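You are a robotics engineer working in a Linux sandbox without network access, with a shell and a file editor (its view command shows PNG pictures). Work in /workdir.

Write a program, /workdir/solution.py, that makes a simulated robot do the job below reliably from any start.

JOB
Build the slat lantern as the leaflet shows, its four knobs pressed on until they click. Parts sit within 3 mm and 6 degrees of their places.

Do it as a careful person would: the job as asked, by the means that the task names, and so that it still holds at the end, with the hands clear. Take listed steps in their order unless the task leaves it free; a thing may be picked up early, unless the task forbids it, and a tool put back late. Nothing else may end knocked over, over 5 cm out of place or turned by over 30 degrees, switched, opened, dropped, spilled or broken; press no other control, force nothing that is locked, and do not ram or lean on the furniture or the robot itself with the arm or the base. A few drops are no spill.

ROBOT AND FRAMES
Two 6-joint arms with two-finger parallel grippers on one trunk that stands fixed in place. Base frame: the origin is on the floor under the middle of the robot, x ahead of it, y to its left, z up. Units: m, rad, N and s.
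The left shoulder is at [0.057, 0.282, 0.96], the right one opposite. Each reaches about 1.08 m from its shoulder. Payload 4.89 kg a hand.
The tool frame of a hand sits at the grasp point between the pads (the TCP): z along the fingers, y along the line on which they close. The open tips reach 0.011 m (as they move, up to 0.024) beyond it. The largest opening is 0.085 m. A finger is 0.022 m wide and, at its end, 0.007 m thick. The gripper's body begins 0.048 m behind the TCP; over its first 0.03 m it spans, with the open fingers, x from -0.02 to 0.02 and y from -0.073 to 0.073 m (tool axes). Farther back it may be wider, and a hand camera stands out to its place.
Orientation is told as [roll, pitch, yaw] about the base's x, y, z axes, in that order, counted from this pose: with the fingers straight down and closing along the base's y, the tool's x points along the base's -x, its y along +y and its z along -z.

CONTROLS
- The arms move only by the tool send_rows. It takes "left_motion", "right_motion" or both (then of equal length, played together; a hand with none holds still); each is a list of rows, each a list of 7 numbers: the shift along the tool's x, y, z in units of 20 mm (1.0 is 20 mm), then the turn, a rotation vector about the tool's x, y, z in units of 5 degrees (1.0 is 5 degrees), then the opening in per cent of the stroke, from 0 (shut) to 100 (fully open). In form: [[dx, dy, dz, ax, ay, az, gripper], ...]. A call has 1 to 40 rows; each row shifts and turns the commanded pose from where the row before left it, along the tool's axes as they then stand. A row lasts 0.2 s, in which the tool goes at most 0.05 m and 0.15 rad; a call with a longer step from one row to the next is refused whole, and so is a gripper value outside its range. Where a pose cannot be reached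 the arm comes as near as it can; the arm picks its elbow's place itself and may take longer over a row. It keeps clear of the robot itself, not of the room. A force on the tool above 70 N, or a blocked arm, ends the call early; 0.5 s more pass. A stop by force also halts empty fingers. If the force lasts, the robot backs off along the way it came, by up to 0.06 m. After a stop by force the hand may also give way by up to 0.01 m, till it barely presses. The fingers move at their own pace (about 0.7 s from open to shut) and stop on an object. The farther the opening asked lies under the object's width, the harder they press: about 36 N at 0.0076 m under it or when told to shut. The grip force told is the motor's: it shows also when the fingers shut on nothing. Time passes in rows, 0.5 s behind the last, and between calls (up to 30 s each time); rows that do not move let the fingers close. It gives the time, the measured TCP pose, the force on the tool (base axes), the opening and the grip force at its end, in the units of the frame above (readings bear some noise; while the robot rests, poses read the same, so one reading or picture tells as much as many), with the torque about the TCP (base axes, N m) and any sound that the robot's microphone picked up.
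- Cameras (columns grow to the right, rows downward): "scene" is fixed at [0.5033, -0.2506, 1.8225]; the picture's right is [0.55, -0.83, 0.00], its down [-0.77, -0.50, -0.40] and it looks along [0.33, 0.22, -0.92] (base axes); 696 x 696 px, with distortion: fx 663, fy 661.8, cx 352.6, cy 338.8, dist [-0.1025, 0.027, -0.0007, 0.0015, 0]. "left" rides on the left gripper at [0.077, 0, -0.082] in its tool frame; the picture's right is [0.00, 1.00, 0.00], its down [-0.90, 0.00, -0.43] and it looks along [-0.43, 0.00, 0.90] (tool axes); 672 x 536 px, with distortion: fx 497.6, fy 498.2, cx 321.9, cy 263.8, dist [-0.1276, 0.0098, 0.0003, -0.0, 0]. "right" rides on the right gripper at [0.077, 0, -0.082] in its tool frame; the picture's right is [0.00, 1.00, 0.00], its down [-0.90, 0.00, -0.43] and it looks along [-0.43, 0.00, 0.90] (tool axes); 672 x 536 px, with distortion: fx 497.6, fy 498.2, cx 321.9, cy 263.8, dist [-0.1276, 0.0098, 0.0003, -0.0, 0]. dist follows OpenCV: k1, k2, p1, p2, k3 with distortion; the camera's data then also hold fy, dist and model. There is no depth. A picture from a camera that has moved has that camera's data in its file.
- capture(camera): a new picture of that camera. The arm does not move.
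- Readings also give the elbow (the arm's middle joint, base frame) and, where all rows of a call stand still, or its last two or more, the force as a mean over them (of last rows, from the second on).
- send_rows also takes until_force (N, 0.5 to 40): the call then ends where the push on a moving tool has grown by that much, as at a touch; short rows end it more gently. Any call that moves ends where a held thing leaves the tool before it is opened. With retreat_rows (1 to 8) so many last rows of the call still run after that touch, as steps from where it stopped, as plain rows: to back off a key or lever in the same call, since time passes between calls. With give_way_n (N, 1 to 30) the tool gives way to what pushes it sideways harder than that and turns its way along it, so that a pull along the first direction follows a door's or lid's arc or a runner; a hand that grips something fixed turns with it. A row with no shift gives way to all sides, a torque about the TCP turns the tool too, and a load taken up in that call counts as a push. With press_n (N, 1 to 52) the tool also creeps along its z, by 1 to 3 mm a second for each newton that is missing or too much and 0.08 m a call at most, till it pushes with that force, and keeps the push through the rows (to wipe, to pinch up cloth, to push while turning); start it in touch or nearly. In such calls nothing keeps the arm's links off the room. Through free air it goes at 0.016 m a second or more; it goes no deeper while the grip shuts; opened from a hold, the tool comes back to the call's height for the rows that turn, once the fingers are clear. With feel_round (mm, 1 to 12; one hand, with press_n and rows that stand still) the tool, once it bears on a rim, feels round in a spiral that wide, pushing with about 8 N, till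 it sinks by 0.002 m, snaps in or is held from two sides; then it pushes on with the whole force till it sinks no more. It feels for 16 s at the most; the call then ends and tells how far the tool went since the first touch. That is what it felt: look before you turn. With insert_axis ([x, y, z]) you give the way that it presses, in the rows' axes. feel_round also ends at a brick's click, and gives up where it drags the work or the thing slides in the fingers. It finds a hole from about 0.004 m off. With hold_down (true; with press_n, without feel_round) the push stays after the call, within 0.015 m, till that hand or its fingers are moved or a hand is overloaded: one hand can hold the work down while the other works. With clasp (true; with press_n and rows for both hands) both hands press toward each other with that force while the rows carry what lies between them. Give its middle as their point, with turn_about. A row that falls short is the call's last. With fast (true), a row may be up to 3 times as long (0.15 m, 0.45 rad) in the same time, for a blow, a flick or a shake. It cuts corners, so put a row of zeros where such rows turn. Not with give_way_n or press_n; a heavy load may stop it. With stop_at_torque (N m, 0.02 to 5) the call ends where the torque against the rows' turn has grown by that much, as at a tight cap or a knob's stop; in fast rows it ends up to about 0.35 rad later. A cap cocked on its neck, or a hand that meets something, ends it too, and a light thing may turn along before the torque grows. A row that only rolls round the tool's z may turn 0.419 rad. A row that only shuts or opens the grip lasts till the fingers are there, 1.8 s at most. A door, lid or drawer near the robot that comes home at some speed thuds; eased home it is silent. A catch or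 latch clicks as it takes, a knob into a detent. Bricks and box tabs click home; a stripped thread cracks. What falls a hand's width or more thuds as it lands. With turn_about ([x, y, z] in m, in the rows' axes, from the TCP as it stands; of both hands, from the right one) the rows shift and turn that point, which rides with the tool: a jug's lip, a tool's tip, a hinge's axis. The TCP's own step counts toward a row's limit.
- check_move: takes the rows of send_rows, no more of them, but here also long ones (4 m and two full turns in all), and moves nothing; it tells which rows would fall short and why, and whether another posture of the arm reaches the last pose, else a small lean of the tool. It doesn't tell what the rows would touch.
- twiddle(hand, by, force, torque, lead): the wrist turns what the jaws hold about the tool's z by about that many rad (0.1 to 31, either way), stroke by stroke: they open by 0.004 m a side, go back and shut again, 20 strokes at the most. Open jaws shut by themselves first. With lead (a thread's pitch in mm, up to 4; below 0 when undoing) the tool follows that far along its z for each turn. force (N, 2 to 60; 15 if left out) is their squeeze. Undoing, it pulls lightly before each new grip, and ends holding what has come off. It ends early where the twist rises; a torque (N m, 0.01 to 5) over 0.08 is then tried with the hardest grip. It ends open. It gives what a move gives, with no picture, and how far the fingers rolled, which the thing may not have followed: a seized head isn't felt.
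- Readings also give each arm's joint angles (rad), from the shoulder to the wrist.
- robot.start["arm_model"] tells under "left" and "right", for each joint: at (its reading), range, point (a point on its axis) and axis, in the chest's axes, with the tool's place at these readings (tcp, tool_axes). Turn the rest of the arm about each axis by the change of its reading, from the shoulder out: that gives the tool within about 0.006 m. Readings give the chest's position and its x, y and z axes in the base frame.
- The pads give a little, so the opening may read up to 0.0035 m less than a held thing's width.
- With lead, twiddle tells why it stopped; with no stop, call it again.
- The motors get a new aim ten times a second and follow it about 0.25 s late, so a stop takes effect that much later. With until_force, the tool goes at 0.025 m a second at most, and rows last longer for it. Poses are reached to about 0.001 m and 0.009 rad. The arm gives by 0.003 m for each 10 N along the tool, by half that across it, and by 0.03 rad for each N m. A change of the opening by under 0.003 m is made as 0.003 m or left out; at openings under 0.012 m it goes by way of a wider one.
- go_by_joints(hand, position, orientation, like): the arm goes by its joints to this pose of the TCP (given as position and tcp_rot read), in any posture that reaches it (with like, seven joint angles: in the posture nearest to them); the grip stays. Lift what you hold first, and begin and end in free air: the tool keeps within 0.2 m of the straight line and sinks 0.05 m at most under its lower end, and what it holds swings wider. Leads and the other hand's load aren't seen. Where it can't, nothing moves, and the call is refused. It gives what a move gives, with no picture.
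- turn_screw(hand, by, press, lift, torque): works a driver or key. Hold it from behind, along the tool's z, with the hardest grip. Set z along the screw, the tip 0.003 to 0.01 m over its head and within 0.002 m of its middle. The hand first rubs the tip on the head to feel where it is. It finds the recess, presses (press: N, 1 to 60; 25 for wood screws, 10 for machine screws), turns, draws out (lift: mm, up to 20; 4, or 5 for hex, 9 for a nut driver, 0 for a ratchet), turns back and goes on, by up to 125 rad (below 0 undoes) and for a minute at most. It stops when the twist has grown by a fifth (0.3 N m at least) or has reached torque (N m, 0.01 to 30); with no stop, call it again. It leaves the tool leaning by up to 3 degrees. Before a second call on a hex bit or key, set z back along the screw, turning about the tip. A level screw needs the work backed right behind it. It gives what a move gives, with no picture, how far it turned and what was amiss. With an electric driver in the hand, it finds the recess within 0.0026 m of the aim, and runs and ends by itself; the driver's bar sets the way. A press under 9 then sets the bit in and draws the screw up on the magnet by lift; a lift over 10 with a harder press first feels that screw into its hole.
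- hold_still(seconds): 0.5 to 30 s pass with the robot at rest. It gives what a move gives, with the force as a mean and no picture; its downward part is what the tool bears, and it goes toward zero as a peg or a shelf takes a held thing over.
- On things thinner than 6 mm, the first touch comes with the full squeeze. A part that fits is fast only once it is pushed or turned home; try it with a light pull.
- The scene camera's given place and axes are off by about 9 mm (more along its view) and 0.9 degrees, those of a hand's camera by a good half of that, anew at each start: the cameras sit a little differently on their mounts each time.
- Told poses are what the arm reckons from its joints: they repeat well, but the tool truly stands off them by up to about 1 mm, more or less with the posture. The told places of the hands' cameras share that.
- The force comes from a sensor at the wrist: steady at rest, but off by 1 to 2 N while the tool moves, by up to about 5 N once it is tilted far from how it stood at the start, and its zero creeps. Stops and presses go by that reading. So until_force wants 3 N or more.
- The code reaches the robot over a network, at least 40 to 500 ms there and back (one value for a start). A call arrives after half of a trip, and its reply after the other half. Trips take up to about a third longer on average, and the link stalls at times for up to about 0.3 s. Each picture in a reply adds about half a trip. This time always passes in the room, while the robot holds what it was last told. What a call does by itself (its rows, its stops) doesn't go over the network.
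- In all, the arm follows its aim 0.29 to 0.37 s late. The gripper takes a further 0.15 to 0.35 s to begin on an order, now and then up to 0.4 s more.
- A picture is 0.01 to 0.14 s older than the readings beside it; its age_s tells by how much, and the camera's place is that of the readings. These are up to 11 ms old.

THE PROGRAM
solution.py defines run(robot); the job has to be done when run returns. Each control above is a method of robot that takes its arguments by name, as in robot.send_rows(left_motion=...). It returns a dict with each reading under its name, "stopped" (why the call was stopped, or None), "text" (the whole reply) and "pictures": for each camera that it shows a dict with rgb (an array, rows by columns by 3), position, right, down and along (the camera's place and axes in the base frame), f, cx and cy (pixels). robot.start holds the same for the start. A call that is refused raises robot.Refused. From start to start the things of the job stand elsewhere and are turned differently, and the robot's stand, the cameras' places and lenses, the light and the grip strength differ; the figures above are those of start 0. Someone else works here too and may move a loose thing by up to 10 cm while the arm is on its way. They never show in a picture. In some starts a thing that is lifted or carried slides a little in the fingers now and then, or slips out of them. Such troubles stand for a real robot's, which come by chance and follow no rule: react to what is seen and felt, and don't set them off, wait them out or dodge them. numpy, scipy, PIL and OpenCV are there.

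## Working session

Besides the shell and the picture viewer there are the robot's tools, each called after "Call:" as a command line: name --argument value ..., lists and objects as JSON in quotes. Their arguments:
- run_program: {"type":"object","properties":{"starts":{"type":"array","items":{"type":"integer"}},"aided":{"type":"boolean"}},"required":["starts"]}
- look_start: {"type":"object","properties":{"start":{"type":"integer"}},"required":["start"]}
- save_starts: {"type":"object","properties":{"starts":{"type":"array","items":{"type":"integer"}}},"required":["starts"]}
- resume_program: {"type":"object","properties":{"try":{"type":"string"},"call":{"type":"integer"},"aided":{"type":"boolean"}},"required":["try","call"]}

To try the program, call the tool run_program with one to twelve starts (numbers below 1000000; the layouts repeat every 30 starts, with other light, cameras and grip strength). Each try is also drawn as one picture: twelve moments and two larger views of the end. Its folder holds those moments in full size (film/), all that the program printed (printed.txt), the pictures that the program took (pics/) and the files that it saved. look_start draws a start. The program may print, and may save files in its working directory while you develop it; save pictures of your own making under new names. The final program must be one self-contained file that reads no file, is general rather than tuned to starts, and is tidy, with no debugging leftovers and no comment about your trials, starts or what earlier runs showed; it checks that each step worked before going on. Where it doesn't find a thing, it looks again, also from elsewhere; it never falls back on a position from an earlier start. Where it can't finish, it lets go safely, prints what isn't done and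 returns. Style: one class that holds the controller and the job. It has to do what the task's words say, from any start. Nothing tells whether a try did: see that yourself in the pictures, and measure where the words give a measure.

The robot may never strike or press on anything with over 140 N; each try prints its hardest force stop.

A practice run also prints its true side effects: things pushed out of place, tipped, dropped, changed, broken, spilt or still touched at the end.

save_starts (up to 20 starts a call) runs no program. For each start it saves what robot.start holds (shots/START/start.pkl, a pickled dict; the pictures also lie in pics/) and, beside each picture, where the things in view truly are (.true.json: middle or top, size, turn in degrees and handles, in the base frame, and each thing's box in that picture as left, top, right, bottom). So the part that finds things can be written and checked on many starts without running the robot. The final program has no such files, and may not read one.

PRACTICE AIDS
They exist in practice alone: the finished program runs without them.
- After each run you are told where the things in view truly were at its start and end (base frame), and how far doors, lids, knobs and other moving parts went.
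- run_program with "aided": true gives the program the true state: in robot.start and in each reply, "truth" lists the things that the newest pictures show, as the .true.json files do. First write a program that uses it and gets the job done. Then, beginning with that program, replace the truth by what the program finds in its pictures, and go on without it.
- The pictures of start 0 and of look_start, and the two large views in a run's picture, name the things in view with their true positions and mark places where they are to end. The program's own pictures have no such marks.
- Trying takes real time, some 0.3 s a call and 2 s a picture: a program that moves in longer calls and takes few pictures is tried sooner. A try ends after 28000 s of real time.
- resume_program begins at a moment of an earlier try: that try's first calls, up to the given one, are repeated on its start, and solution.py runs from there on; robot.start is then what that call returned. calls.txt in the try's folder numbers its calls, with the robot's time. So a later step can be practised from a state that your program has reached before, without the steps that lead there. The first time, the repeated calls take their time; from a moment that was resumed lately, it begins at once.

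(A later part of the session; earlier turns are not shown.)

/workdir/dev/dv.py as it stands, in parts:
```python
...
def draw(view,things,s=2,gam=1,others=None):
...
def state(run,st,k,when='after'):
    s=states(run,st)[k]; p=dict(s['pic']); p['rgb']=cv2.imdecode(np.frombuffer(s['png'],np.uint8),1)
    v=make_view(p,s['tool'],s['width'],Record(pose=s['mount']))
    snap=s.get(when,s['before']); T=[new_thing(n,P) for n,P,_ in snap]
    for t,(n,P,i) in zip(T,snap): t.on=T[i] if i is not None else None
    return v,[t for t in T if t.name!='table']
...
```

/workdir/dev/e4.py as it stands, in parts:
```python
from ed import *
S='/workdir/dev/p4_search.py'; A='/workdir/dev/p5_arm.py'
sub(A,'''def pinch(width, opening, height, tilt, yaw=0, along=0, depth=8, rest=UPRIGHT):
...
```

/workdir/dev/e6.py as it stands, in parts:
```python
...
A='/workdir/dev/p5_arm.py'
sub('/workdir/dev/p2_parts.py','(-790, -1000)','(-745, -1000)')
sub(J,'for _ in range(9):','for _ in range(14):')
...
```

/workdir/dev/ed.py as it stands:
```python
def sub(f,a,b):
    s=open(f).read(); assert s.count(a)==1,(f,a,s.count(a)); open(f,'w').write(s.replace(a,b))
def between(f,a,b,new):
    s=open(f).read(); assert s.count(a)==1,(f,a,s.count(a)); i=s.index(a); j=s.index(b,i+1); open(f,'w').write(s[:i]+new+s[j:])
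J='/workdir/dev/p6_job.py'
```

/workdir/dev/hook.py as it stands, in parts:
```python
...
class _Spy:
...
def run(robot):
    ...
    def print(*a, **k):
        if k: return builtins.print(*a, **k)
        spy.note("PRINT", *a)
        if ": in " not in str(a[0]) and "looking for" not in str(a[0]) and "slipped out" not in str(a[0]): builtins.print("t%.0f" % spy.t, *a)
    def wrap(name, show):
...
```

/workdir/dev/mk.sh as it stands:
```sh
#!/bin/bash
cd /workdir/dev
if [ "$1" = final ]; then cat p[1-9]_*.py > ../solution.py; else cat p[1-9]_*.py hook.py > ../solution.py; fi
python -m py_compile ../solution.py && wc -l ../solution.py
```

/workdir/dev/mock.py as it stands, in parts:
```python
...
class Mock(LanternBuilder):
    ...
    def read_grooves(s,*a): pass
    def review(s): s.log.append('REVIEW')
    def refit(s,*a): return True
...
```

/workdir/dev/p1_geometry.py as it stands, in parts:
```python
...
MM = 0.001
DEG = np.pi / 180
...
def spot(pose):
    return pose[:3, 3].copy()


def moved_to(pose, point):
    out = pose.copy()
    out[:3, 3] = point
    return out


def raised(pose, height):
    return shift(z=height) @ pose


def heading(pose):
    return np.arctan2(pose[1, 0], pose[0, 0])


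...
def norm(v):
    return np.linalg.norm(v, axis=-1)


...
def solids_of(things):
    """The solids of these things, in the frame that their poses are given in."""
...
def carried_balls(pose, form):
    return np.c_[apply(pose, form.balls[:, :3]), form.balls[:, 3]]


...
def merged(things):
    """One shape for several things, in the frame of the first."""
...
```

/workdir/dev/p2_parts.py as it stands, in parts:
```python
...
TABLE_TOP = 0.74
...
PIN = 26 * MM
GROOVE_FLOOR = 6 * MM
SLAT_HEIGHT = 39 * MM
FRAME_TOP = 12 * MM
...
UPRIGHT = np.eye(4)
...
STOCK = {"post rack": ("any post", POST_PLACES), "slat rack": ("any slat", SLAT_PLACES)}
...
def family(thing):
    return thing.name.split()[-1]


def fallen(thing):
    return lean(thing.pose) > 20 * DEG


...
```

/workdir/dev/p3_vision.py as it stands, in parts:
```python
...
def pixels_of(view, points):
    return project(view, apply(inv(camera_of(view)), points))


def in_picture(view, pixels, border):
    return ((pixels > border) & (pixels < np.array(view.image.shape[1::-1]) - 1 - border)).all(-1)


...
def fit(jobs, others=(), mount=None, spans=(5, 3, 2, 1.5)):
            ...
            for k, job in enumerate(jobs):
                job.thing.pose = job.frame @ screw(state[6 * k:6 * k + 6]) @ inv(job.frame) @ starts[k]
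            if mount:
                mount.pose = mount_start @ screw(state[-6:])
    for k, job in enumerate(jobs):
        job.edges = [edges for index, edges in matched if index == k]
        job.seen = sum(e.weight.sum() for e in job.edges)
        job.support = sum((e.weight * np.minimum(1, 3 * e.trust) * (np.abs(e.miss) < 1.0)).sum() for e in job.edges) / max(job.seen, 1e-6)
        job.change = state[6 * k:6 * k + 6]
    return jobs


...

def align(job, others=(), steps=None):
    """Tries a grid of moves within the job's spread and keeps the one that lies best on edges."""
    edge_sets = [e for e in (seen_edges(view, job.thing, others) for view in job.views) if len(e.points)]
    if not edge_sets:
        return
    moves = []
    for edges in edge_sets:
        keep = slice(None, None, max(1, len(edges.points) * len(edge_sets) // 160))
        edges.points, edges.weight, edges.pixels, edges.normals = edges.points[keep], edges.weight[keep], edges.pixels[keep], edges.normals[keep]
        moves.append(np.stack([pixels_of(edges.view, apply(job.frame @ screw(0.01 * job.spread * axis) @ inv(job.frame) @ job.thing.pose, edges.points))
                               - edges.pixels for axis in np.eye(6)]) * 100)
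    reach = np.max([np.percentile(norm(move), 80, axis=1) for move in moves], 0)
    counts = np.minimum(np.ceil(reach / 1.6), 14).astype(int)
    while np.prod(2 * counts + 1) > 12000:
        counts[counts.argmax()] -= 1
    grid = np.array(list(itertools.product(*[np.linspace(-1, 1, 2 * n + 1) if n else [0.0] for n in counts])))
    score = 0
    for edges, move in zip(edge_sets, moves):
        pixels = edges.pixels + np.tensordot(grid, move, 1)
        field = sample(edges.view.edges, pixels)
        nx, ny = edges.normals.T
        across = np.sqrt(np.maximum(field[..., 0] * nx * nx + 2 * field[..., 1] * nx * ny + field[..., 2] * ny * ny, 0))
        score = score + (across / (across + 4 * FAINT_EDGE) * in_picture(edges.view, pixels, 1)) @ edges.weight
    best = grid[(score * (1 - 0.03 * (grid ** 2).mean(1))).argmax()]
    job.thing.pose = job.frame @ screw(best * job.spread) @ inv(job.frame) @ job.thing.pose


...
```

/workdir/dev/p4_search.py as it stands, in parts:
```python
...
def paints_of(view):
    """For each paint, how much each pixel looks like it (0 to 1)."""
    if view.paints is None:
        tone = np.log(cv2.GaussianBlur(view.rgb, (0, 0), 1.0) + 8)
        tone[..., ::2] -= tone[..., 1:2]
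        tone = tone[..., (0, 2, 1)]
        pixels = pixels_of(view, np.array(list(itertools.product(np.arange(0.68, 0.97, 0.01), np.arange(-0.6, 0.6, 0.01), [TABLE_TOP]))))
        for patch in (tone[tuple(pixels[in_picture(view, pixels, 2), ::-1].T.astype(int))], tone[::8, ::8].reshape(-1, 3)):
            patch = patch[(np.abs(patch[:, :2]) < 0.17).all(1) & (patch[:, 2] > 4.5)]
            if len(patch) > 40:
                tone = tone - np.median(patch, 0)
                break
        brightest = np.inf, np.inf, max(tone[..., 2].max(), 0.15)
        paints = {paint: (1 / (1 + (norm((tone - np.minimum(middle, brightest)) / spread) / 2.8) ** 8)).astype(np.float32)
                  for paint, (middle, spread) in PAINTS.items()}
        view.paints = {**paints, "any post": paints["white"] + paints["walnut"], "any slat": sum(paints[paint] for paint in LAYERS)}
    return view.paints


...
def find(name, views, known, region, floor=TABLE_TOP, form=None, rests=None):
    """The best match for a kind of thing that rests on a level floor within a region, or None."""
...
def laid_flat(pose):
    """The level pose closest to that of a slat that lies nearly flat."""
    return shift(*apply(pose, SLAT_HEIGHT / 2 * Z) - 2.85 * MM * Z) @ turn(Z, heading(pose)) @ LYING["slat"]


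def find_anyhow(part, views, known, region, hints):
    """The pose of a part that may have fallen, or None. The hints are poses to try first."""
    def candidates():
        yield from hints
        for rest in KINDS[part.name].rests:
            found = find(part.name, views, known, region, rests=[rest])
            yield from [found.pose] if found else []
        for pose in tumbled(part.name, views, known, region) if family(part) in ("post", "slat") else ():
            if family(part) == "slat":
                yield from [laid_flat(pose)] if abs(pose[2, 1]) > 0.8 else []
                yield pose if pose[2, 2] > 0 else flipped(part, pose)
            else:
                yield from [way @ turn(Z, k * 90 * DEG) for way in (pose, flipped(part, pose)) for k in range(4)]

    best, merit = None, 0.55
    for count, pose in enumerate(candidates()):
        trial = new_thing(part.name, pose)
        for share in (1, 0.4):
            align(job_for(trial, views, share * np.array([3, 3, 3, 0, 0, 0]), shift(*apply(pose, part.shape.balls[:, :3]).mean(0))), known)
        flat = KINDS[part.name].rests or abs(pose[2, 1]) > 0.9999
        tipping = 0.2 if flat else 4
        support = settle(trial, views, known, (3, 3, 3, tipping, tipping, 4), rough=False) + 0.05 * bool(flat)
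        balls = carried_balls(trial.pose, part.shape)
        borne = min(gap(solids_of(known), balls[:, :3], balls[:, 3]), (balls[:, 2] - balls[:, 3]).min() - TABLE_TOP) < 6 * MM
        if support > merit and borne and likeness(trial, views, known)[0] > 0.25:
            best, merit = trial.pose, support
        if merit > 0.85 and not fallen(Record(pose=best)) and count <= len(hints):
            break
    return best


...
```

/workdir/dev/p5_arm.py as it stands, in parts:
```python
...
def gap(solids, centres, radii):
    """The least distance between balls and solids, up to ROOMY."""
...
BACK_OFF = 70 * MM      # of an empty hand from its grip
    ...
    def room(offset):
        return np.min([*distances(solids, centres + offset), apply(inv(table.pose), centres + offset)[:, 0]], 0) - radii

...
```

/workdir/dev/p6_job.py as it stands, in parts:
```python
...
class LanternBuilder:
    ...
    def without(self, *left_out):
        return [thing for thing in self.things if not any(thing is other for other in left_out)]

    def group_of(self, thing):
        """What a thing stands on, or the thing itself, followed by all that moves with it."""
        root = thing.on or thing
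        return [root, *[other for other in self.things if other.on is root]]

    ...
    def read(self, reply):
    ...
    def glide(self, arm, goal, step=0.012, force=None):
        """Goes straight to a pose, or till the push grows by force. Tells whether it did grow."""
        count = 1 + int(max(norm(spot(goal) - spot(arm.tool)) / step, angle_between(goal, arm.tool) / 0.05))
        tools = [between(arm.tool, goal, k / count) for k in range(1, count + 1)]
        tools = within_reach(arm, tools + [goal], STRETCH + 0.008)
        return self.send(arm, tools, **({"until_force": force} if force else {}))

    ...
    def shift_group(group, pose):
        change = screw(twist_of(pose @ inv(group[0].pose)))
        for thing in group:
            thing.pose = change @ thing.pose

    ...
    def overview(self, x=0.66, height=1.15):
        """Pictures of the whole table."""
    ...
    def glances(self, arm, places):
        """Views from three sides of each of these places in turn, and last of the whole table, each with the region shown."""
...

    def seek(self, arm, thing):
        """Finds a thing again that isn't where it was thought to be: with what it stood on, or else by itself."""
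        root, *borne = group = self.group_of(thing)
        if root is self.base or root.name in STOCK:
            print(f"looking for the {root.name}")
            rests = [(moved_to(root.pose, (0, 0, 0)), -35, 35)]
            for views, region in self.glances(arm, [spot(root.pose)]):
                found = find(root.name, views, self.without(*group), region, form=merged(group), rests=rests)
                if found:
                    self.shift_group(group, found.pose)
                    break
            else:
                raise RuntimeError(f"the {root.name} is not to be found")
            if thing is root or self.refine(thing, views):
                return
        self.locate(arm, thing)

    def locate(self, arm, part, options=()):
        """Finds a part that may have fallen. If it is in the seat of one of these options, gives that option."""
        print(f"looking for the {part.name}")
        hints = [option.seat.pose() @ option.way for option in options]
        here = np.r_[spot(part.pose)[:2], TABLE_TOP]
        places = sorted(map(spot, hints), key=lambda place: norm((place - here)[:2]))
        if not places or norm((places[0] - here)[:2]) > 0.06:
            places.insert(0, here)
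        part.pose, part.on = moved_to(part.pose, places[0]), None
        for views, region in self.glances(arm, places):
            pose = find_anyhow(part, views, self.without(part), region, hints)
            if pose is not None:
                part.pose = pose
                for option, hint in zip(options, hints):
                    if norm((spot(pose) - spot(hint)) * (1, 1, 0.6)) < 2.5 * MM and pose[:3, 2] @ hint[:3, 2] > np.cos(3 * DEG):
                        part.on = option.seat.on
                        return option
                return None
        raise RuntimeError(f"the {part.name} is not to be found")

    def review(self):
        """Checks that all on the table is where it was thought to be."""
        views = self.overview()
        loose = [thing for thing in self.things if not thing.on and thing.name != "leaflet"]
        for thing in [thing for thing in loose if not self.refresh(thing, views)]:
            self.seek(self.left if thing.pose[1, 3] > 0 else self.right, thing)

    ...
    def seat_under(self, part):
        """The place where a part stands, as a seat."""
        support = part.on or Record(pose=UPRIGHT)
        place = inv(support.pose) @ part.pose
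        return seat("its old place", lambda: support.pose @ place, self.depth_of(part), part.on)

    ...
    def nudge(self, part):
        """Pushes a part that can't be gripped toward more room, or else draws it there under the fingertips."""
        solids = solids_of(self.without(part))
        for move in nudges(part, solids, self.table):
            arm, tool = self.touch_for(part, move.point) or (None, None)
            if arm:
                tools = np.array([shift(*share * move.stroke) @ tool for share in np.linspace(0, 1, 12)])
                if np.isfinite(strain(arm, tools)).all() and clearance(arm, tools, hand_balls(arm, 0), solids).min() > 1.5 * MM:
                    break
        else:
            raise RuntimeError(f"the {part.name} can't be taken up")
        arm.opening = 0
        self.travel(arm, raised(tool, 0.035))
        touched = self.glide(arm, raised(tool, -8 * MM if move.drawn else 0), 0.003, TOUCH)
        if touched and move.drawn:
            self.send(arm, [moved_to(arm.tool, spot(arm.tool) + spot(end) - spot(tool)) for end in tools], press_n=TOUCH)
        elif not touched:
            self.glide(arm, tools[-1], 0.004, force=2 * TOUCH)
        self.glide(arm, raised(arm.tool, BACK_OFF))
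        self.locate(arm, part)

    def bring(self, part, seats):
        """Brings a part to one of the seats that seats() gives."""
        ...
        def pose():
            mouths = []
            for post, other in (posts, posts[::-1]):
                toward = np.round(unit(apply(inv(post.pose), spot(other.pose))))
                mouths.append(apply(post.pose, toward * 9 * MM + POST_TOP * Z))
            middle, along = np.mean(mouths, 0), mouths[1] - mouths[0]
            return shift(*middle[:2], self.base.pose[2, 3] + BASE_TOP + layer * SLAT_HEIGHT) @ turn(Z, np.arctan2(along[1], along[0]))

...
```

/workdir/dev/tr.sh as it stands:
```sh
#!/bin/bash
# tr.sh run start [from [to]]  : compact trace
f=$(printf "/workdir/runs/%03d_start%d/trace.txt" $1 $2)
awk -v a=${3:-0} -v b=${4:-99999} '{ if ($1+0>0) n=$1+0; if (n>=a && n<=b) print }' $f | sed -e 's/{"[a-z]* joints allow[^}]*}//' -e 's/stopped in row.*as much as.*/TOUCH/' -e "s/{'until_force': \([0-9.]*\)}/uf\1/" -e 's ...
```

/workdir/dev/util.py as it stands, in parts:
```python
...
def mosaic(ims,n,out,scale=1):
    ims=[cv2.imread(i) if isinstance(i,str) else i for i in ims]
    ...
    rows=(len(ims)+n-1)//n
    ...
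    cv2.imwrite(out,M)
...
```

Call:
run_program --starts '[0,12,15,23]'

```text
start 0: the program ran to its end; ended at 653 s after 258 calls; force stops 0; side effects: none; picture: runs/017_start0/film.png
truly, at the start (base frame, m): lantern base middle [0.777, -0.062, 0.754], turned -17.0 degrees; candle dish middle [0.785, -0.349, 0.75], turned 149.0 degrees; pillar candle middle [0.839, -0.426, 0.775], turned -113.0 degrees; corner post middle [0.844, -0.207, 0.83], turned -88.0 degrees; corner post middle [0.72, -0.21, 0.83], turned 2.0 degrees; door post middle [0.906, -0.205, 0.83], turned -88.0 degrees; door post middle [0.782, -0.209, 0.83], turned 92.0 degrees; red slat middle [0.799, 0.114, 0.765], turned -87.0 degrees; red slat middle [0.675, 0.108, 0.765], turned -87.0 degrees; red slat middle [0.891, 0.12, 0.765], turned -87.0 degrees; yellow slat middle [0.737, 0.111, 0.765], turned -87.0 degrees; yellow slat middle [0.922, 0.121, 0.765], turned -87.0 degrees; yellow slat middle [0.829, 0.116, 0.765], turned -87.0 degrees; teal slat middle [0.706, 0.109, 0.765], turned -87.0 degrees; teal slat middle [0.86, 0.118, 0.765], turned -87.0 degrees; teal slat middle [0.768, 0.113, 0.765], turned -87.0 degrees
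truly, at the end (base frame, m): lantern base middle [0.777, -0.062, 0.754], turned -17.0 degrees; candle dish middle [0.785, -0.349, 0.75], turned 149.0 degrees; pillar candle middle [0.839, -0.426, 0.775], turned -113.0 degrees; corner post middle [0.844, -0.207, 0.83], turned -88.0 degrees; corner post middle [0.72, -0.21, 0.83], turned 2.0 degrees; door post middle [0.906, -0.205, 0.83], turned -88.0 degrees; door post middle [0.782, -0.209, 0.83], turned 92.0 degrees; red slat middle [0.806, 0.176, 0.765], turned -106.0 degrees; red slat middle [0.687, 0.21, 0.765], turned -106.0 degrees; red slat middle [0.896, 0.15, 0.765], turned -106.0 degrees; yellow slat middle [0.761, 0.191, 0.764], turned -106.0 degrees; yellow slat middle [0.925, 0.141, 0.765], turned -106.0 degrees; yellow slat middle [0.836, 0.167, 0.765], turned -106.0 degrees; teal slat middle [0.714, 0.202, 0.765], turned -106.0 degrees; teal slat middle [0.866, 0.159, 0.765], turned -106.0 degrees; teal slat middle [0.78, 0.185, 0.765], turned -106.0 degrees
t69 DROPPED yellow slat 32
t88 DRAG yellow slat
t127   moved [-37.  42.  -5.]
t146 the fingers met something on the way to the yellow slat
t158 the fingers met something on the way to the yellow slat
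t216 the slat rack is not to be found
t256 DRAG yellow slat
t286   moved [ -0. -43.   0.]
t326 DRAG yellow slat
t378   moved [-0. 43.  4.]
t441 the slat rack is not to be found
t503 the slat rack is not to be found
t524 DRAG yellow slat
t581   moved [ 9. 42.  0.]
t643 FAILED yellow slat the slat rack is not to be found
t653 The lantern is built.
end t653 calls 258 pics 97 cpu 101

start 12: the program ran to its end; ended at 1093 s after 635 calls; force stops 0; side effects: none; picture: runs/017_start12/film.png
truly, at the start (base frame, m): lantern base middle [0.743, -0.063, 0.754], turned 85.0 degrees; candle dish middle [0.922, -0.15, 0.75], turned 122.0 degrees; pillar candle middle [0.734, -0.568, 0.775], turned -63.0 degrees; corner post middle [0.857, -0.31, 0.83], turned -110.0 degrees; corner post middle [0.741, -0.267, 0.83], turned -20.0 degrees; door post middle [0.916, -0.331, 0.83], turned -110.0 degrees; door post middle [0.799, -0.288, 0.83], turned 70.0 degrees; red slat middle [0.782, 0.128, 0.765], turned -93.0 degrees; red slat middle [0.659, 0.133, 0.765], turned -93.0 degrees; red slat middle [0.875, 0.123, 0.765], turned -93.0 degrees; yellow slat middle [0.72, 0.13, 0.765], turned -93.0 degrees; yellow slat middle [0.906, 0.122, 0.765], turned -93.0 degrees; yellow slat middle [0.813, 0.126, 0.765], turned -93.0 degrees; teal slat middle [0.689, 0.132, 0.765], turned -93.0 degrees; teal slat middle [0.844, 0.125, 0.765], turned -93.0 degrees; teal slat middle [0.751, 0.129, 0.765], turned -93.0 degrees
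truly, at the end (base frame, m): lantern base middle [0.743, -0.063, 0.754], turned 85.0 degrees; candle dish middle [0.922, -0.15, 0.75], turned 122.0 degrees; pillar candle middle [0.734, -0.568, 0.775], turned -63.0 degrees; corner post middle [0.858, -0.31, 0.83], turned -110.0 degrees; corner post middle [0.741, -0.268, 0.83], turned -20.0 degrees; door post middle [0.915, -0.331, 0.83], turned -110.0 degrees; door post middle [0.799, -0.289, 0.83], turned 71.0 degrees; red slat middle [0.782, 0.128, 0.765], turned -93.0 degrees; red slat middle [0.67, 0.487, 0.743], turned -3.0 degrees; red slat middle [0.875, 0.123, 0.765], turned -93.0 degrees; yellow slat middle [0.72, 0.131, 0.765], turned -93.0 degrees; yellow slat middle [0.906, 0.122, 0.765], turned -93.0 degrees; yellow slat middle [0.813, 0.126, 0.765], turned -93.0 degrees; teal slat middle [0.692, 0.132, 0.765], turned -93.0 degrees; teal slat middle [0.844, 0.125, 0.765], turned -93.0 degrees; teal slat middle [0.751, 0.129, 0.765], turned -93.0 degrees
t57 DROPPED yellow slat 56
t110 OK yellow slat
t132 DROPPED corner post 20
t216 the right arm stopped in row 1 (right hand): the arm was blocked (forearm on something outside); the commanded pose is now the measured one
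t301 OK corner post
t322 DROPPED teal slat 46
t383 OK teal slat
t407 DROPPED door post 75
t591 OK door post
t613 DROPPED red slat 13
t628 DRAG red slat
t657   moved [ 2. 35. -0.]
t729 the red slat has slid in the fingers
t795 the red slat has slid in the fingers
t830 the red slat has slid in the fingers
t865 the red slat has slid in the fingers
t900 the red slat has slid in the fingers
t933 the red slat has slid in the fingers
t968 the red slat has slid in the fingers
t1002 the red slat has slid in the fingers
t1037 the red slat has slid in the fingers
t1072 the red slat has slid in the fingers
t1081 FAILED red slat the red slat could not be placed
t1093 The lantern is built.
end t1093 calls 635 pics 192 cpu 154

start 15: the program ran to its end; ended at 858 s after 418 calls; force stops 0; side effects: none; picture: runs/017_start15/film.png
truly, at the start (base frame, m): lantern base middle [0.778, -0.145, 0.754], turned 22.0 degrees; candle dish middle [0.909, -0.452, 0.75], turned 116.0 degrees; pillar candle middle [0.805, -0.55, 0.775], turned -113.0 degrees; corner post middle [0.929, -0.307, 0.83], turned -77.0 degrees; corner post middle [0.808, -0.333, 0.83], turned 13.0 degrees; door post middle [0.989, -0.293, 0.83], turned -77.0 degrees; door post middle [0.868, -0.32, 0.83], turned 103.0 degrees; red slat middle [0.793, 0.075, 0.765], turned -89.0 degrees; red slat middle [0.669, 0.072, 0.765], turned -89.0 degrees; red slat middle [0.886, 0.077, 0.765], turned -89.0 degrees; yellow slat middle [0.731, 0.074, 0.765], turned -89.0 degrees; yellow slat middle [0.917, 0.077, 0.765], turned -89.0 degrees; yellow slat middle [0.824, 0.075, 0.765], turned -89.0 degrees; teal slat middle [0.7, 0.073, 0.765], turned -89.0 degrees; teal slat middle [0.855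, 0.076, 0.765], turned -89.0 degrees; teal slat middle [0.762, 0.074, 0.765], turned -89.0 degrees
truly, at the end (base frame, m): lantern base middle [0.778, -0.145, 0.754], turned 22.0 degrees; candle dish middle [0.909, -0.452, 0.75], turned 116.0 degrees; pillar candle middle [0.805, -0.55, 0.775], turned -113.0 degrees; corner post middle [0.929, -0.307, 0.83], turned -77.0 degrees; corner post middle [0.808, -0.333, 0.83], turned 13.0 degrees; door post middle [0.99, -0.293, 0.83], turned -77.0 degrees; door post middle [0.869, -0.32, 0.83], turned 103.0 degrees; red slat middle [0.793, 0.075, 0.765], turned -89.0 degrees; red slat middle [0.683, 0.071, 0.764], turned -89.0 degrees; red slat middle [0.886, 0.077, 0.765], turned -89.0 degrees; yellow slat middle [0.73, 0.073, 0.765], turned -89.0 degrees; yellow slat middle [0.917, 0.077, 0.765], turned -89.0 degrees; yellow slat middle [0.824, 0.075, 0.765], turned -89.0 degrees; teal slat middle [0.703, 0.073, 0.765], turned -89.0 degrees; teal slat middle [0.855, 0.076, 0.765], turned -89.0 degrees; teal slat middle [0.765, 0.074, 0.765], turned -89.0 degrees
t63 DROPPED yellow slat 48
t80 DRAG yellow slat
t117   moved [ 2. 37.  1.]
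t146 the yellow slat has slid in the fingers
t309 OK yellow slat
t334 DROPPED corner post 21
t479 OK corner post
t504 DROPPED teal slat 25
t565 OK teal slat
t591 DROPPED door post 40
t649 OK door post
t674 DROPPED red slat 48
t692 DRAG red slat
t750   moved [ 8. -1. -3.]
t750 DRAG red slat
t750 the red slat can't be taken up
t750 DRAG red slat
t750 the red slat can't be taken up
t799 DRAG red slat
t799 the red slat can't be taken up
t834 DRAG red slat
t834 FAILED red slat the red slat can't be taken up
t858 The lantern is built.
end t858 calls 418 pics 121 cpu 159

start 23: the program ran to its end; ended at 988 s after 505 calls; force stops 0; side effects: none; picture: runs/017_start23/film.png
truly, at the start (base frame, m): lantern base middle [0.771, -0.094, 0.754], turned -87.0 degrees; candle dish middle [0.665, -0.521, 0.75], turned -50.0 degrees; pillar candle middle [0.908, -0.571, 0.775], turned -67.0 degrees; corner post middle [0.884, -0.253, 0.83], turned -84.0 degrees; corner post middle [0.761, -0.265, 0.83], turned 6.0 degrees; door post middle [0.946, -0.247, 0.83], turned -84.0 degrees; door post middle [0.823, -0.259, 0.83], turned 96.0 degrees; red slat middle [0.812, 0.116, 0.765], turned -78.0 degrees; red slat middle [0.69, 0.091, 0.765], turned -78.0 degrees; red slat middle [0.903, 0.135, 0.765], turned -78.0 degrees; yellow slat middle [0.751, 0.103, 0.765], turned -78.0 degrees; yellow slat middle [0.933, 0.141, 0.765], turned -78.0 degrees; yellow slat middle [0.842, 0.122, 0.765], turned -78.0 degrees; teal slat middle [0.721, 0.097, 0.765], turned -78.0 degrees; teal slat middle [0.872, 0.128, 0.765], turned -78.0 degrees; teal slat middle [0.781, 0.11, 0.765], turned -78.0 degrees
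truly, at the end (base frame, m): lantern base middle [0.771, -0.094, 0.754], turned -87.0 degrees; candle dish middle [0.665, -0.521, 0.75], turned -50.0 degrees; pillar candle middle [0.908, -0.571, 0.775], turned -67.0 degrees; corner post middle [0.884, -0.253, 0.83], turned -84.0 degrees; corner post middle [0.761, -0.265, 0.83], turned 5.0 degrees; door post middle [0.946, -0.247, 0.83], turned -84.0 degrees; door post middle [0.823, -0.259, 0.83], turned 96.0 degrees; red slat middle [0.812, 0.116, 0.765], turned -78.0 degrees; red slat middle [0.687, 0.09, 0.765], turned -78.0 degrees; red slat middle [0.903, 0.135, 0.765], turned -78.0 degrees; yellow slat middle [0.751, 0.103, 0.765], turned -78.0 degrees; yellow slat middle [0.933, 0.141, 0.765], turned -78.0 degrees; yellow slat middle [0.842, 0.122, 0.765], turned -78.0 degrees; teal slat middle [0.72, 0.097, 0.765], turned -78.0 degrees; teal slat middle [0.872, 0.129, 0.765], turned -78.0 degrees; teal slat middle [0.784, 0.11, 0.765], turned -78.0 degrees
t66 DROPPED yellow slat 73
t81 DRAG yellow slat
t117   moved [18.  4.  1.]
t160 OK yellow slat
t186 DROPPED corner post 58
t356 OK corner post
t382 DROPPED teal slat 12
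t396 DRAG teal slat
t433   moved [-42.  24.   0.]
t621 OK teal slat
t648 DROPPED door post 39
t708 OK door post
t979 FAILED red slat the red slat could not be placed
t988 The lantern is built.
end t988 calls 505 pics 163 cpu 137
```

```bash
cd /workdir/dev && echo "== 23"; W=130 ./tr.sh 17 23 478 500 | grep -vE "^[0-9]+ LOOK" | head -24; echo "== 12"; W=150 ./tr.sh 17 12 608 626 | grep -vE "^[0-9]+ LOOK"| grep -E "TAKE|FOUND|fit_load|shut_on|PRINT"; echo "== 0"; W=150 ./tr.sh 17 0 30 95 | grep -E "TAKE|FOUND|refit|nudge r|PRINT|TOUCH" | head -40
```

```text
== 23
479 t937 L bring/carry/take/take/take/reach_for/seek/glances/peer/travel r11 p [822.3,126.4,960.4] F [-0.3,-0.9,-0.5] w 85.2 
 refit red slat d [0.02,0.76,-0.02] [-0.05,0.0,0.09] sup 0.56/133 0.55/133
 TAKE red slat left w6 tilt 0->0 its old place cost 1.5
481 t943 L bring/carry/take/take/take/reach_for/travel r19 p [687.2,100.4,863.4] F [0.1,-0.2,0.3] w 18.0 
 refit slat rack d [-0.35,0.42,0.24] [-0.0,0.02,-0.02] sup 0.70/638 0.70/638
 refit red slat d [-0.24,0.14,-0.01] [0.0,-0.02,-0.27] sup 0.52/110 0.53/104
483 t946 L bring/carry/take/take/take/reach_for r4 p [687.3,100.1,838.1] F [-0.1,-0.2,0.3] w 18.0 
484 t947 L bring/carry/take/take/take/reach_for r5 uf6.0 p [687.2,100.8,818.3] F [-0.2,-0.3,0.6] w 18.0 
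 refit slat rack d [0.1,-0.24,-0.18] [-0.02,-0.01,0.13] sup 0.61/460 0.61/460 0.60/460
 refit red slat d [0.0,0.0,0.0] [0.0,0.0,0.0] sup 0.42/121 0.42/121
486 t951 L bring/carry/take/take/take/reach_for r7 p [687.1,101.3,888.3] F [-0.3,-0.3,-0.2] w 18.0 
PRINT looking for the slat rack
487 t954 L bring/carry/take/take/take/reach_for/seek/glances/peer/travel r8 p [811.9,101.6,960.1] F [-0.7,-0.3,0.4] w 85.2 
489 t957 L bring/carry/take/take/take/reach_for/seek/glances/peer/travel r11 p [825.1,110.2,960.1] F [-0.4,-0.7,-0.1] w 85.2 
491 t960 L bring/carry/take/take/take/reach_for/seek/glances/peer/travel r11 p [823.0,126.3,959.9] F [0.0,-0.7,0.0] w 85.2 
 refit red slat d [0.08,-0.71,0.0] [0.04,0.01,0.18] sup 0.53/133 0.53/133
 TAKE red slat left w6 tilt 0->0 its old place cost 1.5
493 t967 L bring/carry/take/take/take/reach_for/travel r19 p [687.3,100.2,863.4] F [0.2,-0.5,0.2] w 17.5 
 refit slat rack d [-0.06,0.02,0.61] [-0.02,-0.04,0.01] sup 0.70/640 0.70/640
 refit red slat d [0.0,0.0,-0.0] [0.0,0.0,0.0] sup 0.44/112 0.45/108
495 t969 L bring/carry/take/take/take/reach_for r2 p [687.3,100.3,863.4] F [0.4,-0.5,0.5] w 17.5 
PRINT looking for the slat rack
496 t972 L bring/carry/take/take/take/reach_for/seek/glances/peer/travel r8 p [812.2,101.4,959.4] F [-0.5,-0.4,-0.4] w 85.2 
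498 t975 L bring/carry/take/take/take/reach_for/seek/glances/peer/travel r11 p [825.0,110.8,960.5] F [0.0,-0.8,0.1] w 85.2 
== 12
 FOUND red slat ([671.7,507.6,744.9],'z',[-0.06,-1.0,0.0],'x',[1.0,-0.06,0.0]) 0.93/407
 TAKE red slat left w39 tilt 40->50 its rack cost 1.0
620 t1064 L bring/put_right/carry/take/take/take/shut_on/set_opening r1 p [700.0,485.4,765.0] F [1.4,0.2,4.0] w 38.7 {'hardest press of base,trunk or 
 fit_load red slat d [0.0,-0.0,0.0] [0.0,0.0,0.0] sup 0.00/40 0.00/40
PRINT the red slat has slid in the fingers
PRINT looking for the red slat
== 0
PRINT the yellow slat has slipped out of the fingers
PRINT looking for the yellow slat
 FOUND yellow slat ([771.3,112.9,759.5],'z',[-1.0,-0.06,0.0],'x',[0.06,-1.0,-0.0]) 0.97/30
PRINT DRAG yellow slat
41 t109 L bring/put_right/drag/nudge r13 uf4.0 p [755.8,47.8,784.5] F [0.4,0.2,0.4] w 0.0 
42 t113 L bring/put_right/drag/nudge r12 uf8.0 p [753.5,90.2,783.4] F [0.3,-1.1,0.7] w 0.0 
43 t115 L bring/put_right/drag/nudge r7 p [753.0,90.5,853.7] F [-0.4,0.1,-0.6] w 0.0 
PRINT looking for the yellow slat
 FOUND yellow slat ([734.2,154.5,754.4],'z',[0.88,-0.1,0.46],'x',[0.11,0.99,0.02]) 0.97/30
PRINT moved [-37. 42. -5.]
 TAKE yellow slat left w39 tilt 27->0 a spare place cost 0.3
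 refit yellow slat d [0.86,-0.06,-0.06] [-0.0,0.0,0.66] sup 0.79/121
53 t144 L bring/put_right/carry/take/take/take/reach_for r6 uf6.0 p [732.1,187.9,814.1] F [1.2,1.4,1.0] w 50.4 TOUCH {'TOUCH
PRINT the fingers met something on the way to the yellow slat
 TAKE yellow slat left w39 tilt 27->0 a spare place cost 0.4
 refit yellow slat d [-0.06,-0.23,-0.35] [-0.01,0.0,-0.21] sup 0.80/120
58 t156 L bring/put_right/carry/take/take/take/reach_for r6 uf6.0 p [730.4,187.9,814.7] F [-0.1,0.6,0.9] w 50.4 TOUCH {'TOUCH
PRINT the fingers met something on the way to the yellow slat
 refit slat rack d [-0.0,0.0,0.0] [0.0,0.0,0.0] sup 0.25/2640 0.27/2687 0.32/2681
 refit yellow slat d [-0.94,-0.21,0.16] [-0.0,-0.0,-0.09] sup 0.78/326
 refit base d [-0.2,-0.12,-0.06] [0.03,0.03,0.01] sup 0.98/1188
 refit frame d [0.44,0.03,-0.91] [0.01,-0.01,0.15] sup 0.92/693
 refit post rack d [0.08,-0.17,-0.45] [-0.05,-0.03,0.02] sup 0.91/2162
 refit dish d [-0.01,-0.05,-0.29] [0.0,0.0,0.0] sup 0.92/194
 refit candle d [0.22,-0.19,-0.61] [-0.01,-0.01,0.0] sup 0.98/164
 refit knob d [0.19,0.05,-0.53] [-0.0,-0.0,0.0] sup 1.00/144
 refit knob d [0.05,-0.21,-0.33] [0.0,-0.0,0.0] sup 0.95/112
 refit knob d [0.11,-0.1,-0.38] [0.0,-0.0,0.0] sup 0.90/134
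 refit knob d [-0.39,-0.1,0.04] [-0.0,0.0,0.0] sup 1.00/78
PRINT looking for the slat rack
PRINT the slat rack is not to be found
 refit slat rack d [-0.0,0.0,0.0] [0.0,0.0,0.0] sup 0.24/2677 0.29/2652 0.41/2698
 refit yellow slat d [-0.04,0.28,0.24] [0.0,-0.0,0.07] sup 0.84/328
 refit base d [-0.47,0.28,0.15] [0.04,0.0,-0.04] sup 0.97/1188
 refit frame d [-0.03,-0.2,0.51] [0.0,0.01,-0.12] sup 0.94/694
 refit post rack d [-0.51,0.36,0.48] [0.04,0.03,0.0] sup 0.92/2146
 refit dish d [-0.12,0.26,0.11] [0.0,-0.0,-0.0] sup 0.91/194
 refit candle d [-0.09,0.32,-0.34] [-0.01,-0.0,0.0] sup 0.98/164
 refit knob d [-0.45,0.37,0.24] [0.0,-0.0,0.0] sup 1.00/144
 refit knob d [0.04,0.2,-0.31] [0.0,-0.0,0.0] sup 0.97/116
```

```bash
cd /workdir/dev && W=100 ./tr.sh 17 12 620 623 | grep LOOK; cat > t31.py <<'EOF'
from dv import *
k=int(sys.argv[1]); v,T=state(17,12,k)
im=draw(v,T,1,.8); p=paints_of(v)['red']
mosaic([im,np.dstack([p*255]*3).astype(np.uint8)],2,'../tmp/a.png',1)
print(np.log(v.rgb[330,330]+8),v.rgb[300:380:20,330])
EOF
python t31.py $(W=100 ./tr.sh 17 12 620 623 | grep LOOK | head -1 | sed 's/.*#\([0-9]*\).*/\1/')
```

```text
622 LOOK#188 left bring/put_right/carry/take/take/take
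[5.12 4.55 4.57] [[177.  96.  98.]
 [164.  89.  92.]
 [153.  84.  87.]
 [143.  79.  81.]]
```

View /workdir/tmp/a.png

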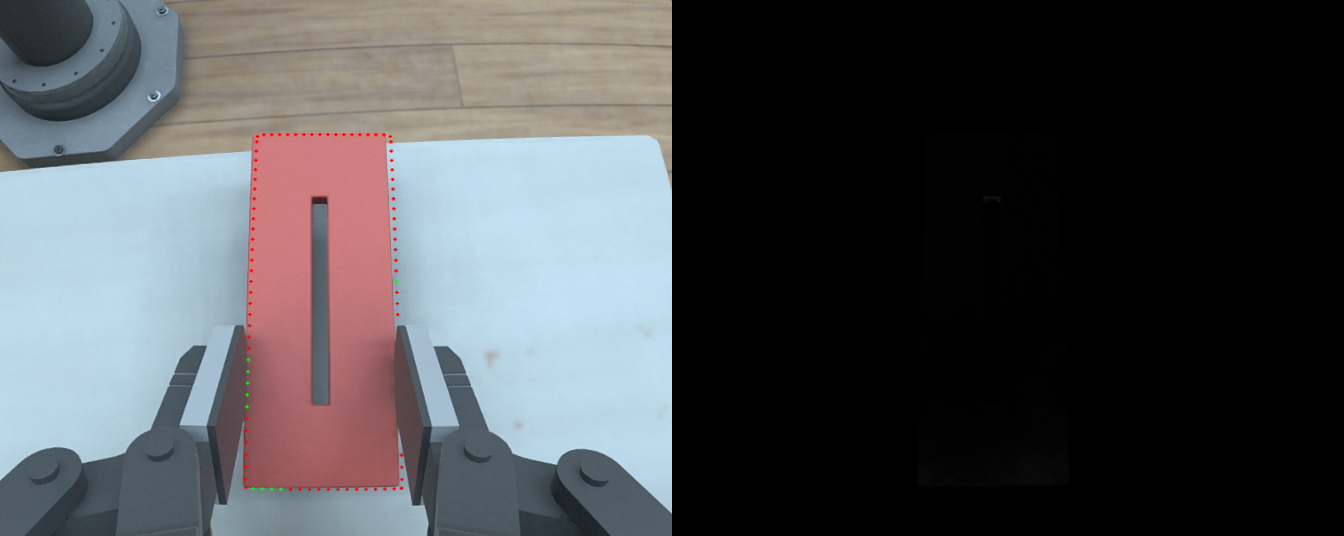

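```bash
cd /workdir/dev && cat > t32.py <<'EOF'
from dv import *
v,T=state(17,12,188)
tone = np.log(cv2.GaussianBlur(v.rgb, (0, 0), 1.0) + 8); tone[..., ::2] -= tone[..., 1:2]; tone = tone[..., (0, 2, 1)]
print('table',tone[250,100],tone[250,560],'slat',tone[200,280],tone[400,280],'finger',tone[500,150])
pixels = pixels_of(v, np.array(list(itertools.product(np.arange(0.68, 0.97, 0.01), np.arange(-0.6, 0.6, 0.01), [TABLE_TOP]))))
p=tone[tuple(pixels[in_picture(v, pixels, 2), ::-1].T.astype(int))]; print(len(p))
p=p[(np.abs(p[:, :2]) < 0.17).all(1) & (p[:, 2] > 4.5)]; print(len(p),np.median(p,0),np.percentile(p[:,2],[10,30,50,70,90]))
EOF
python t32.py
```

```text
table [-0.17  0.09  5.36] [-0.17  0.09  5.41] slat [0.6  0.02 4.72] [0.57 0.05 4.46] finger [-0.17  0.1   4.38]
132
18 [-0.16  0.08  5.17] [4.78 4.91 5.17 5.22 5.33]
```

```bash
cd /workdir/dev && cat > e7.py <<'EOF'
from ed import *
S='/workdir/dev/p4_search.py'
sub(S,'''            patch = patch[(np.abs(patch[:, :2]) < 0.17).all(1) & (patch[:, 2] > 4.5)]''',
'''            patch = patch[((patch > (-0.35, -0.17, 4.5)) & (patch < (0.19, 0.35, np.inf))).all(1)]''')
sub(S,'''                yield from [laid_flat(pose)] if abs(pose[2, 1]) > 0.8 else []
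''','''                yield from [laid_flat(pose)] if abs(pose[2, 1]) > 0.8 and room(laid_flat(pose)) > -2.5 * MM else []
''')
sub(S,'''    def candidates():
        yield from hints
''','''    def room(pose):
        balls = carried_balls(pose, part.shape)
        return min(gap(solids_of(known), balls[:, :3], balls[:, 3]), (balls[:, 2] - balls[:, 3]).min() - TABLE_TOP)

    def candidates():
        yield from hints
''')
sub(S,'''        balls = carried_balls(trial.pose, part.shape)
        borne = min(gap(solids_of(known), balls[:, :3], balls[:, 3]), (balls[:, 2] - balls[:, 3]).min() - TABLE_TOP) < 6 * MM
        if support > merit and borne and''','''        if support > merit and room(trial.pose) < 6 * MM and''')
between(J,'    def seek(','    def locate(','''    def seek(self, arm, thing):
        """Finds a thing again that isn't where it was thought to be: with what it stood on, or else by itself."""
        root, before = thing.on or thing, spot(thing.pose)
        if root is self.base or root.name in STOCK:
            print(f"looking for the {root.name}")
            group = self.group_of(root)
            known = [other for other in self.without(*group) if not fallen(other)]
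            rests = [(moved_to(root.pose, (0, 0, 0)), -35, 35)]
            for views, region in self.glances(arm, [spot(root.pose)]):
                found = find(root.name, views, known, region, form=merged(group), rests=rests)
                if found:
                    self.shift_group(group, found.pose)
                    break
            else:
                raise RuntimeError(f"the {root.name} is not to be found")
            if thing is root or norm(spot(thing.pose) - before) > 4 * MM:
                return
        self.locate(arm, thing, [Record(seat=self.seat_under(thing), way=UPRIGHT)] if thing.on else [])

''')
sub(J,'''        self.glide(arm, raised(arm.tool, BACK_OFF))
        self.locate(arm, part)
''','''        self.glide(arm, raised(arm.tool, BACK_OFF))
        self.review(part)
        self.locate(arm, part)
''')
sub(J,'''    def review(self):
        """Checks that all on the table is where it was thought to be."""
        views = self.overview()
        loose = [thing for thing in self.things if''','''    def review(self, *left_out):
        """Checks that all on the table is where it was thought to be."""
        views = self.overview()
        loose = [thing for thing in self.without(*left_out) if''')
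EOF
python e7.py && ./mk.sh && sed -i 's/def review(s)/def review(s,*a)/' mock.py && python t31.py 188 && python - <<'EOF'
import cv2; im=cv2.imread('/workdir/tmp/a.png'); print(im[200:450,672+260:672+300].mean())
EOF
W=100 ./tr.sh 17 0 66 80 | grep LOOK | head -4
```

```text
2099 ../solution.py
[5.12 4.55 4.57] [[177.  96.  98.]
 [164.  89.  92.]
 [153.  84.  87.]
 [143.  79.  81.]]
253.6764
66 LOOK#20 right bring/review/overview
68 LOOK#21 right bring/review/overview
71 LOOK#22 left bring/review/seek/glances/peer
73 LOOK#23 left bring/review/seek/glances/peer
```

```bash
cd /workdir/dev && cat > t33.py <<'EOF'
from dv import *
V=[state(17,0,k) for k in (22,23,24)]; T=V[0][1]; views=[v for v,_ in V]
root=[t for t in T if t.name=='slat rack'][0]
G=[root]+[t for t in T if family(t)=='slat' and not fallen(t)]
print(len(G),spot(root.pose),heading(root.pose)/DEG)
for name,known in (('all',[t for t in T if not any(t is g for g in G) and t.name!='table']),('upright',[t for t in T if not any(t is g for g in G) and t.name!='table' and not fallen(t)])):
    p=spot(root.pose)
    f=find('slat rack',views,known,(p[:2]-.18,p[:2]+.18),form=merged(G),rests=[(moved_to(root.pose,(0,0,0)),-35,35)])
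    print(name,f and (spot(f.pose),heading(f.pose)/DEG))
EOF
python t33.py
```

```text
9 [0.8  0.11 0.74] 3.1341677815157
all None
upright (array([0.8 , 0.15, 0.74]), np.float64(-6.2834277298303896))
```

```bash
cd /workdir/dev && cat p[1-9]_*.py > /tmp/all.py && awk '{ if (length($0)>120) a++; if (length($0)>130) b++; if (length($0)>140) c++ } END {print a,b,c}' /tmp/all.py && python - <<'EOF'
import ast,re,collections
src=open('/tmp/all.py').read(); t=ast.parse(src)
names=collections.Counter(re.findall(r'[A-Za-z_]\w*',src))
defs=[n.name for n in ast.walk(t) if isinstance(n,(ast.FunctionDef,ast.ClassDef))]
defs+=[x.id for n in t.body if isinstance(n,ast.Assign) for tg in n.targets for x in ast.walk(tg) if isinstance(x,ast.Name)]
print('unused',[d for d in defs if names[d]<2])
for f in ast.walk(t):
    if isinstance(f,ast.FunctionDef):
        loads={x.id for x in ast.walk(f) if isinstance(x,ast.Name) and isinstance(x.ctx,ast.Load)}
        st={x.id for x in ast.walk(f) if isinstance(x,ast.Name) and isinstance(x.ctx,ast.Store)}|{a.arg for a in f.args.args}
        u=st-loads-{'_','self'}
        if u: print(f.name,u)
attrs=collections.Counter(x.attr for x in ast.walk(t) if isinstance(x,ast.Attribute) and isinstance(x.ctx,ast.Load))
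print('attr never read',{x.attr for x in ast.walk(t) if isinstance(x,ast.Attribute) and isinstance(x.ctx,ast.Store)}-set(attrs))
print('record keys never read',{k.arg for x in ast.walk(t) if isinstance(x,ast.Call) and getattr(x.func,'id','')=='Record' for k in x.keywords if k.arg}-set(attrs))
EOF
python -c "import black" 2>&1; python -c "import autopep8" 2>&1;  python -c "import yapf" 2>&1; python --version
```

```text
85 40 16
unused ['run', '__init__', 'GROOVE_FLOOR']
align {'steps'}
attr never read {'change'}
record keys never read set()
Traceback (most recent call last):
  File "<string>", line 1, in <module>
    import black
ModuleNotFoundError: No module named 'black'
Traceback (most recent call last):
  File "<string>", line 1, in <module>
    import autopep8
ModuleNotFoundError: No module named 'autopep8'
Traceback (most recent call last):
  File "<string>", line 1, in <module>
    import yapf
ModuleNotFoundError: No module named 'yapf'
Python 3.13.15
```

```bash
cd /workdir/dev && python - <<'EOF'
from ed import *
sub('p2_parts.py','GROOVE_FLOOR = 6 * MM\n','')
sub('p3_vision.py','def align(job, others=(), steps=None)','def align(job, others=())')
sub('p3_vision.py','        job.change = state[6 * k:6 * k + 6]\n','')
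EOF
sed -i 's/ and "looking for" not in str(a\[0\]) and "slipped out" not in str(a\[0\])//' hook.py; ./mk.sh; rm -f ../runs/017*/states.pkl; grep -c scenario ../solution.py
```

```text
2097 ../solution.py
1
```

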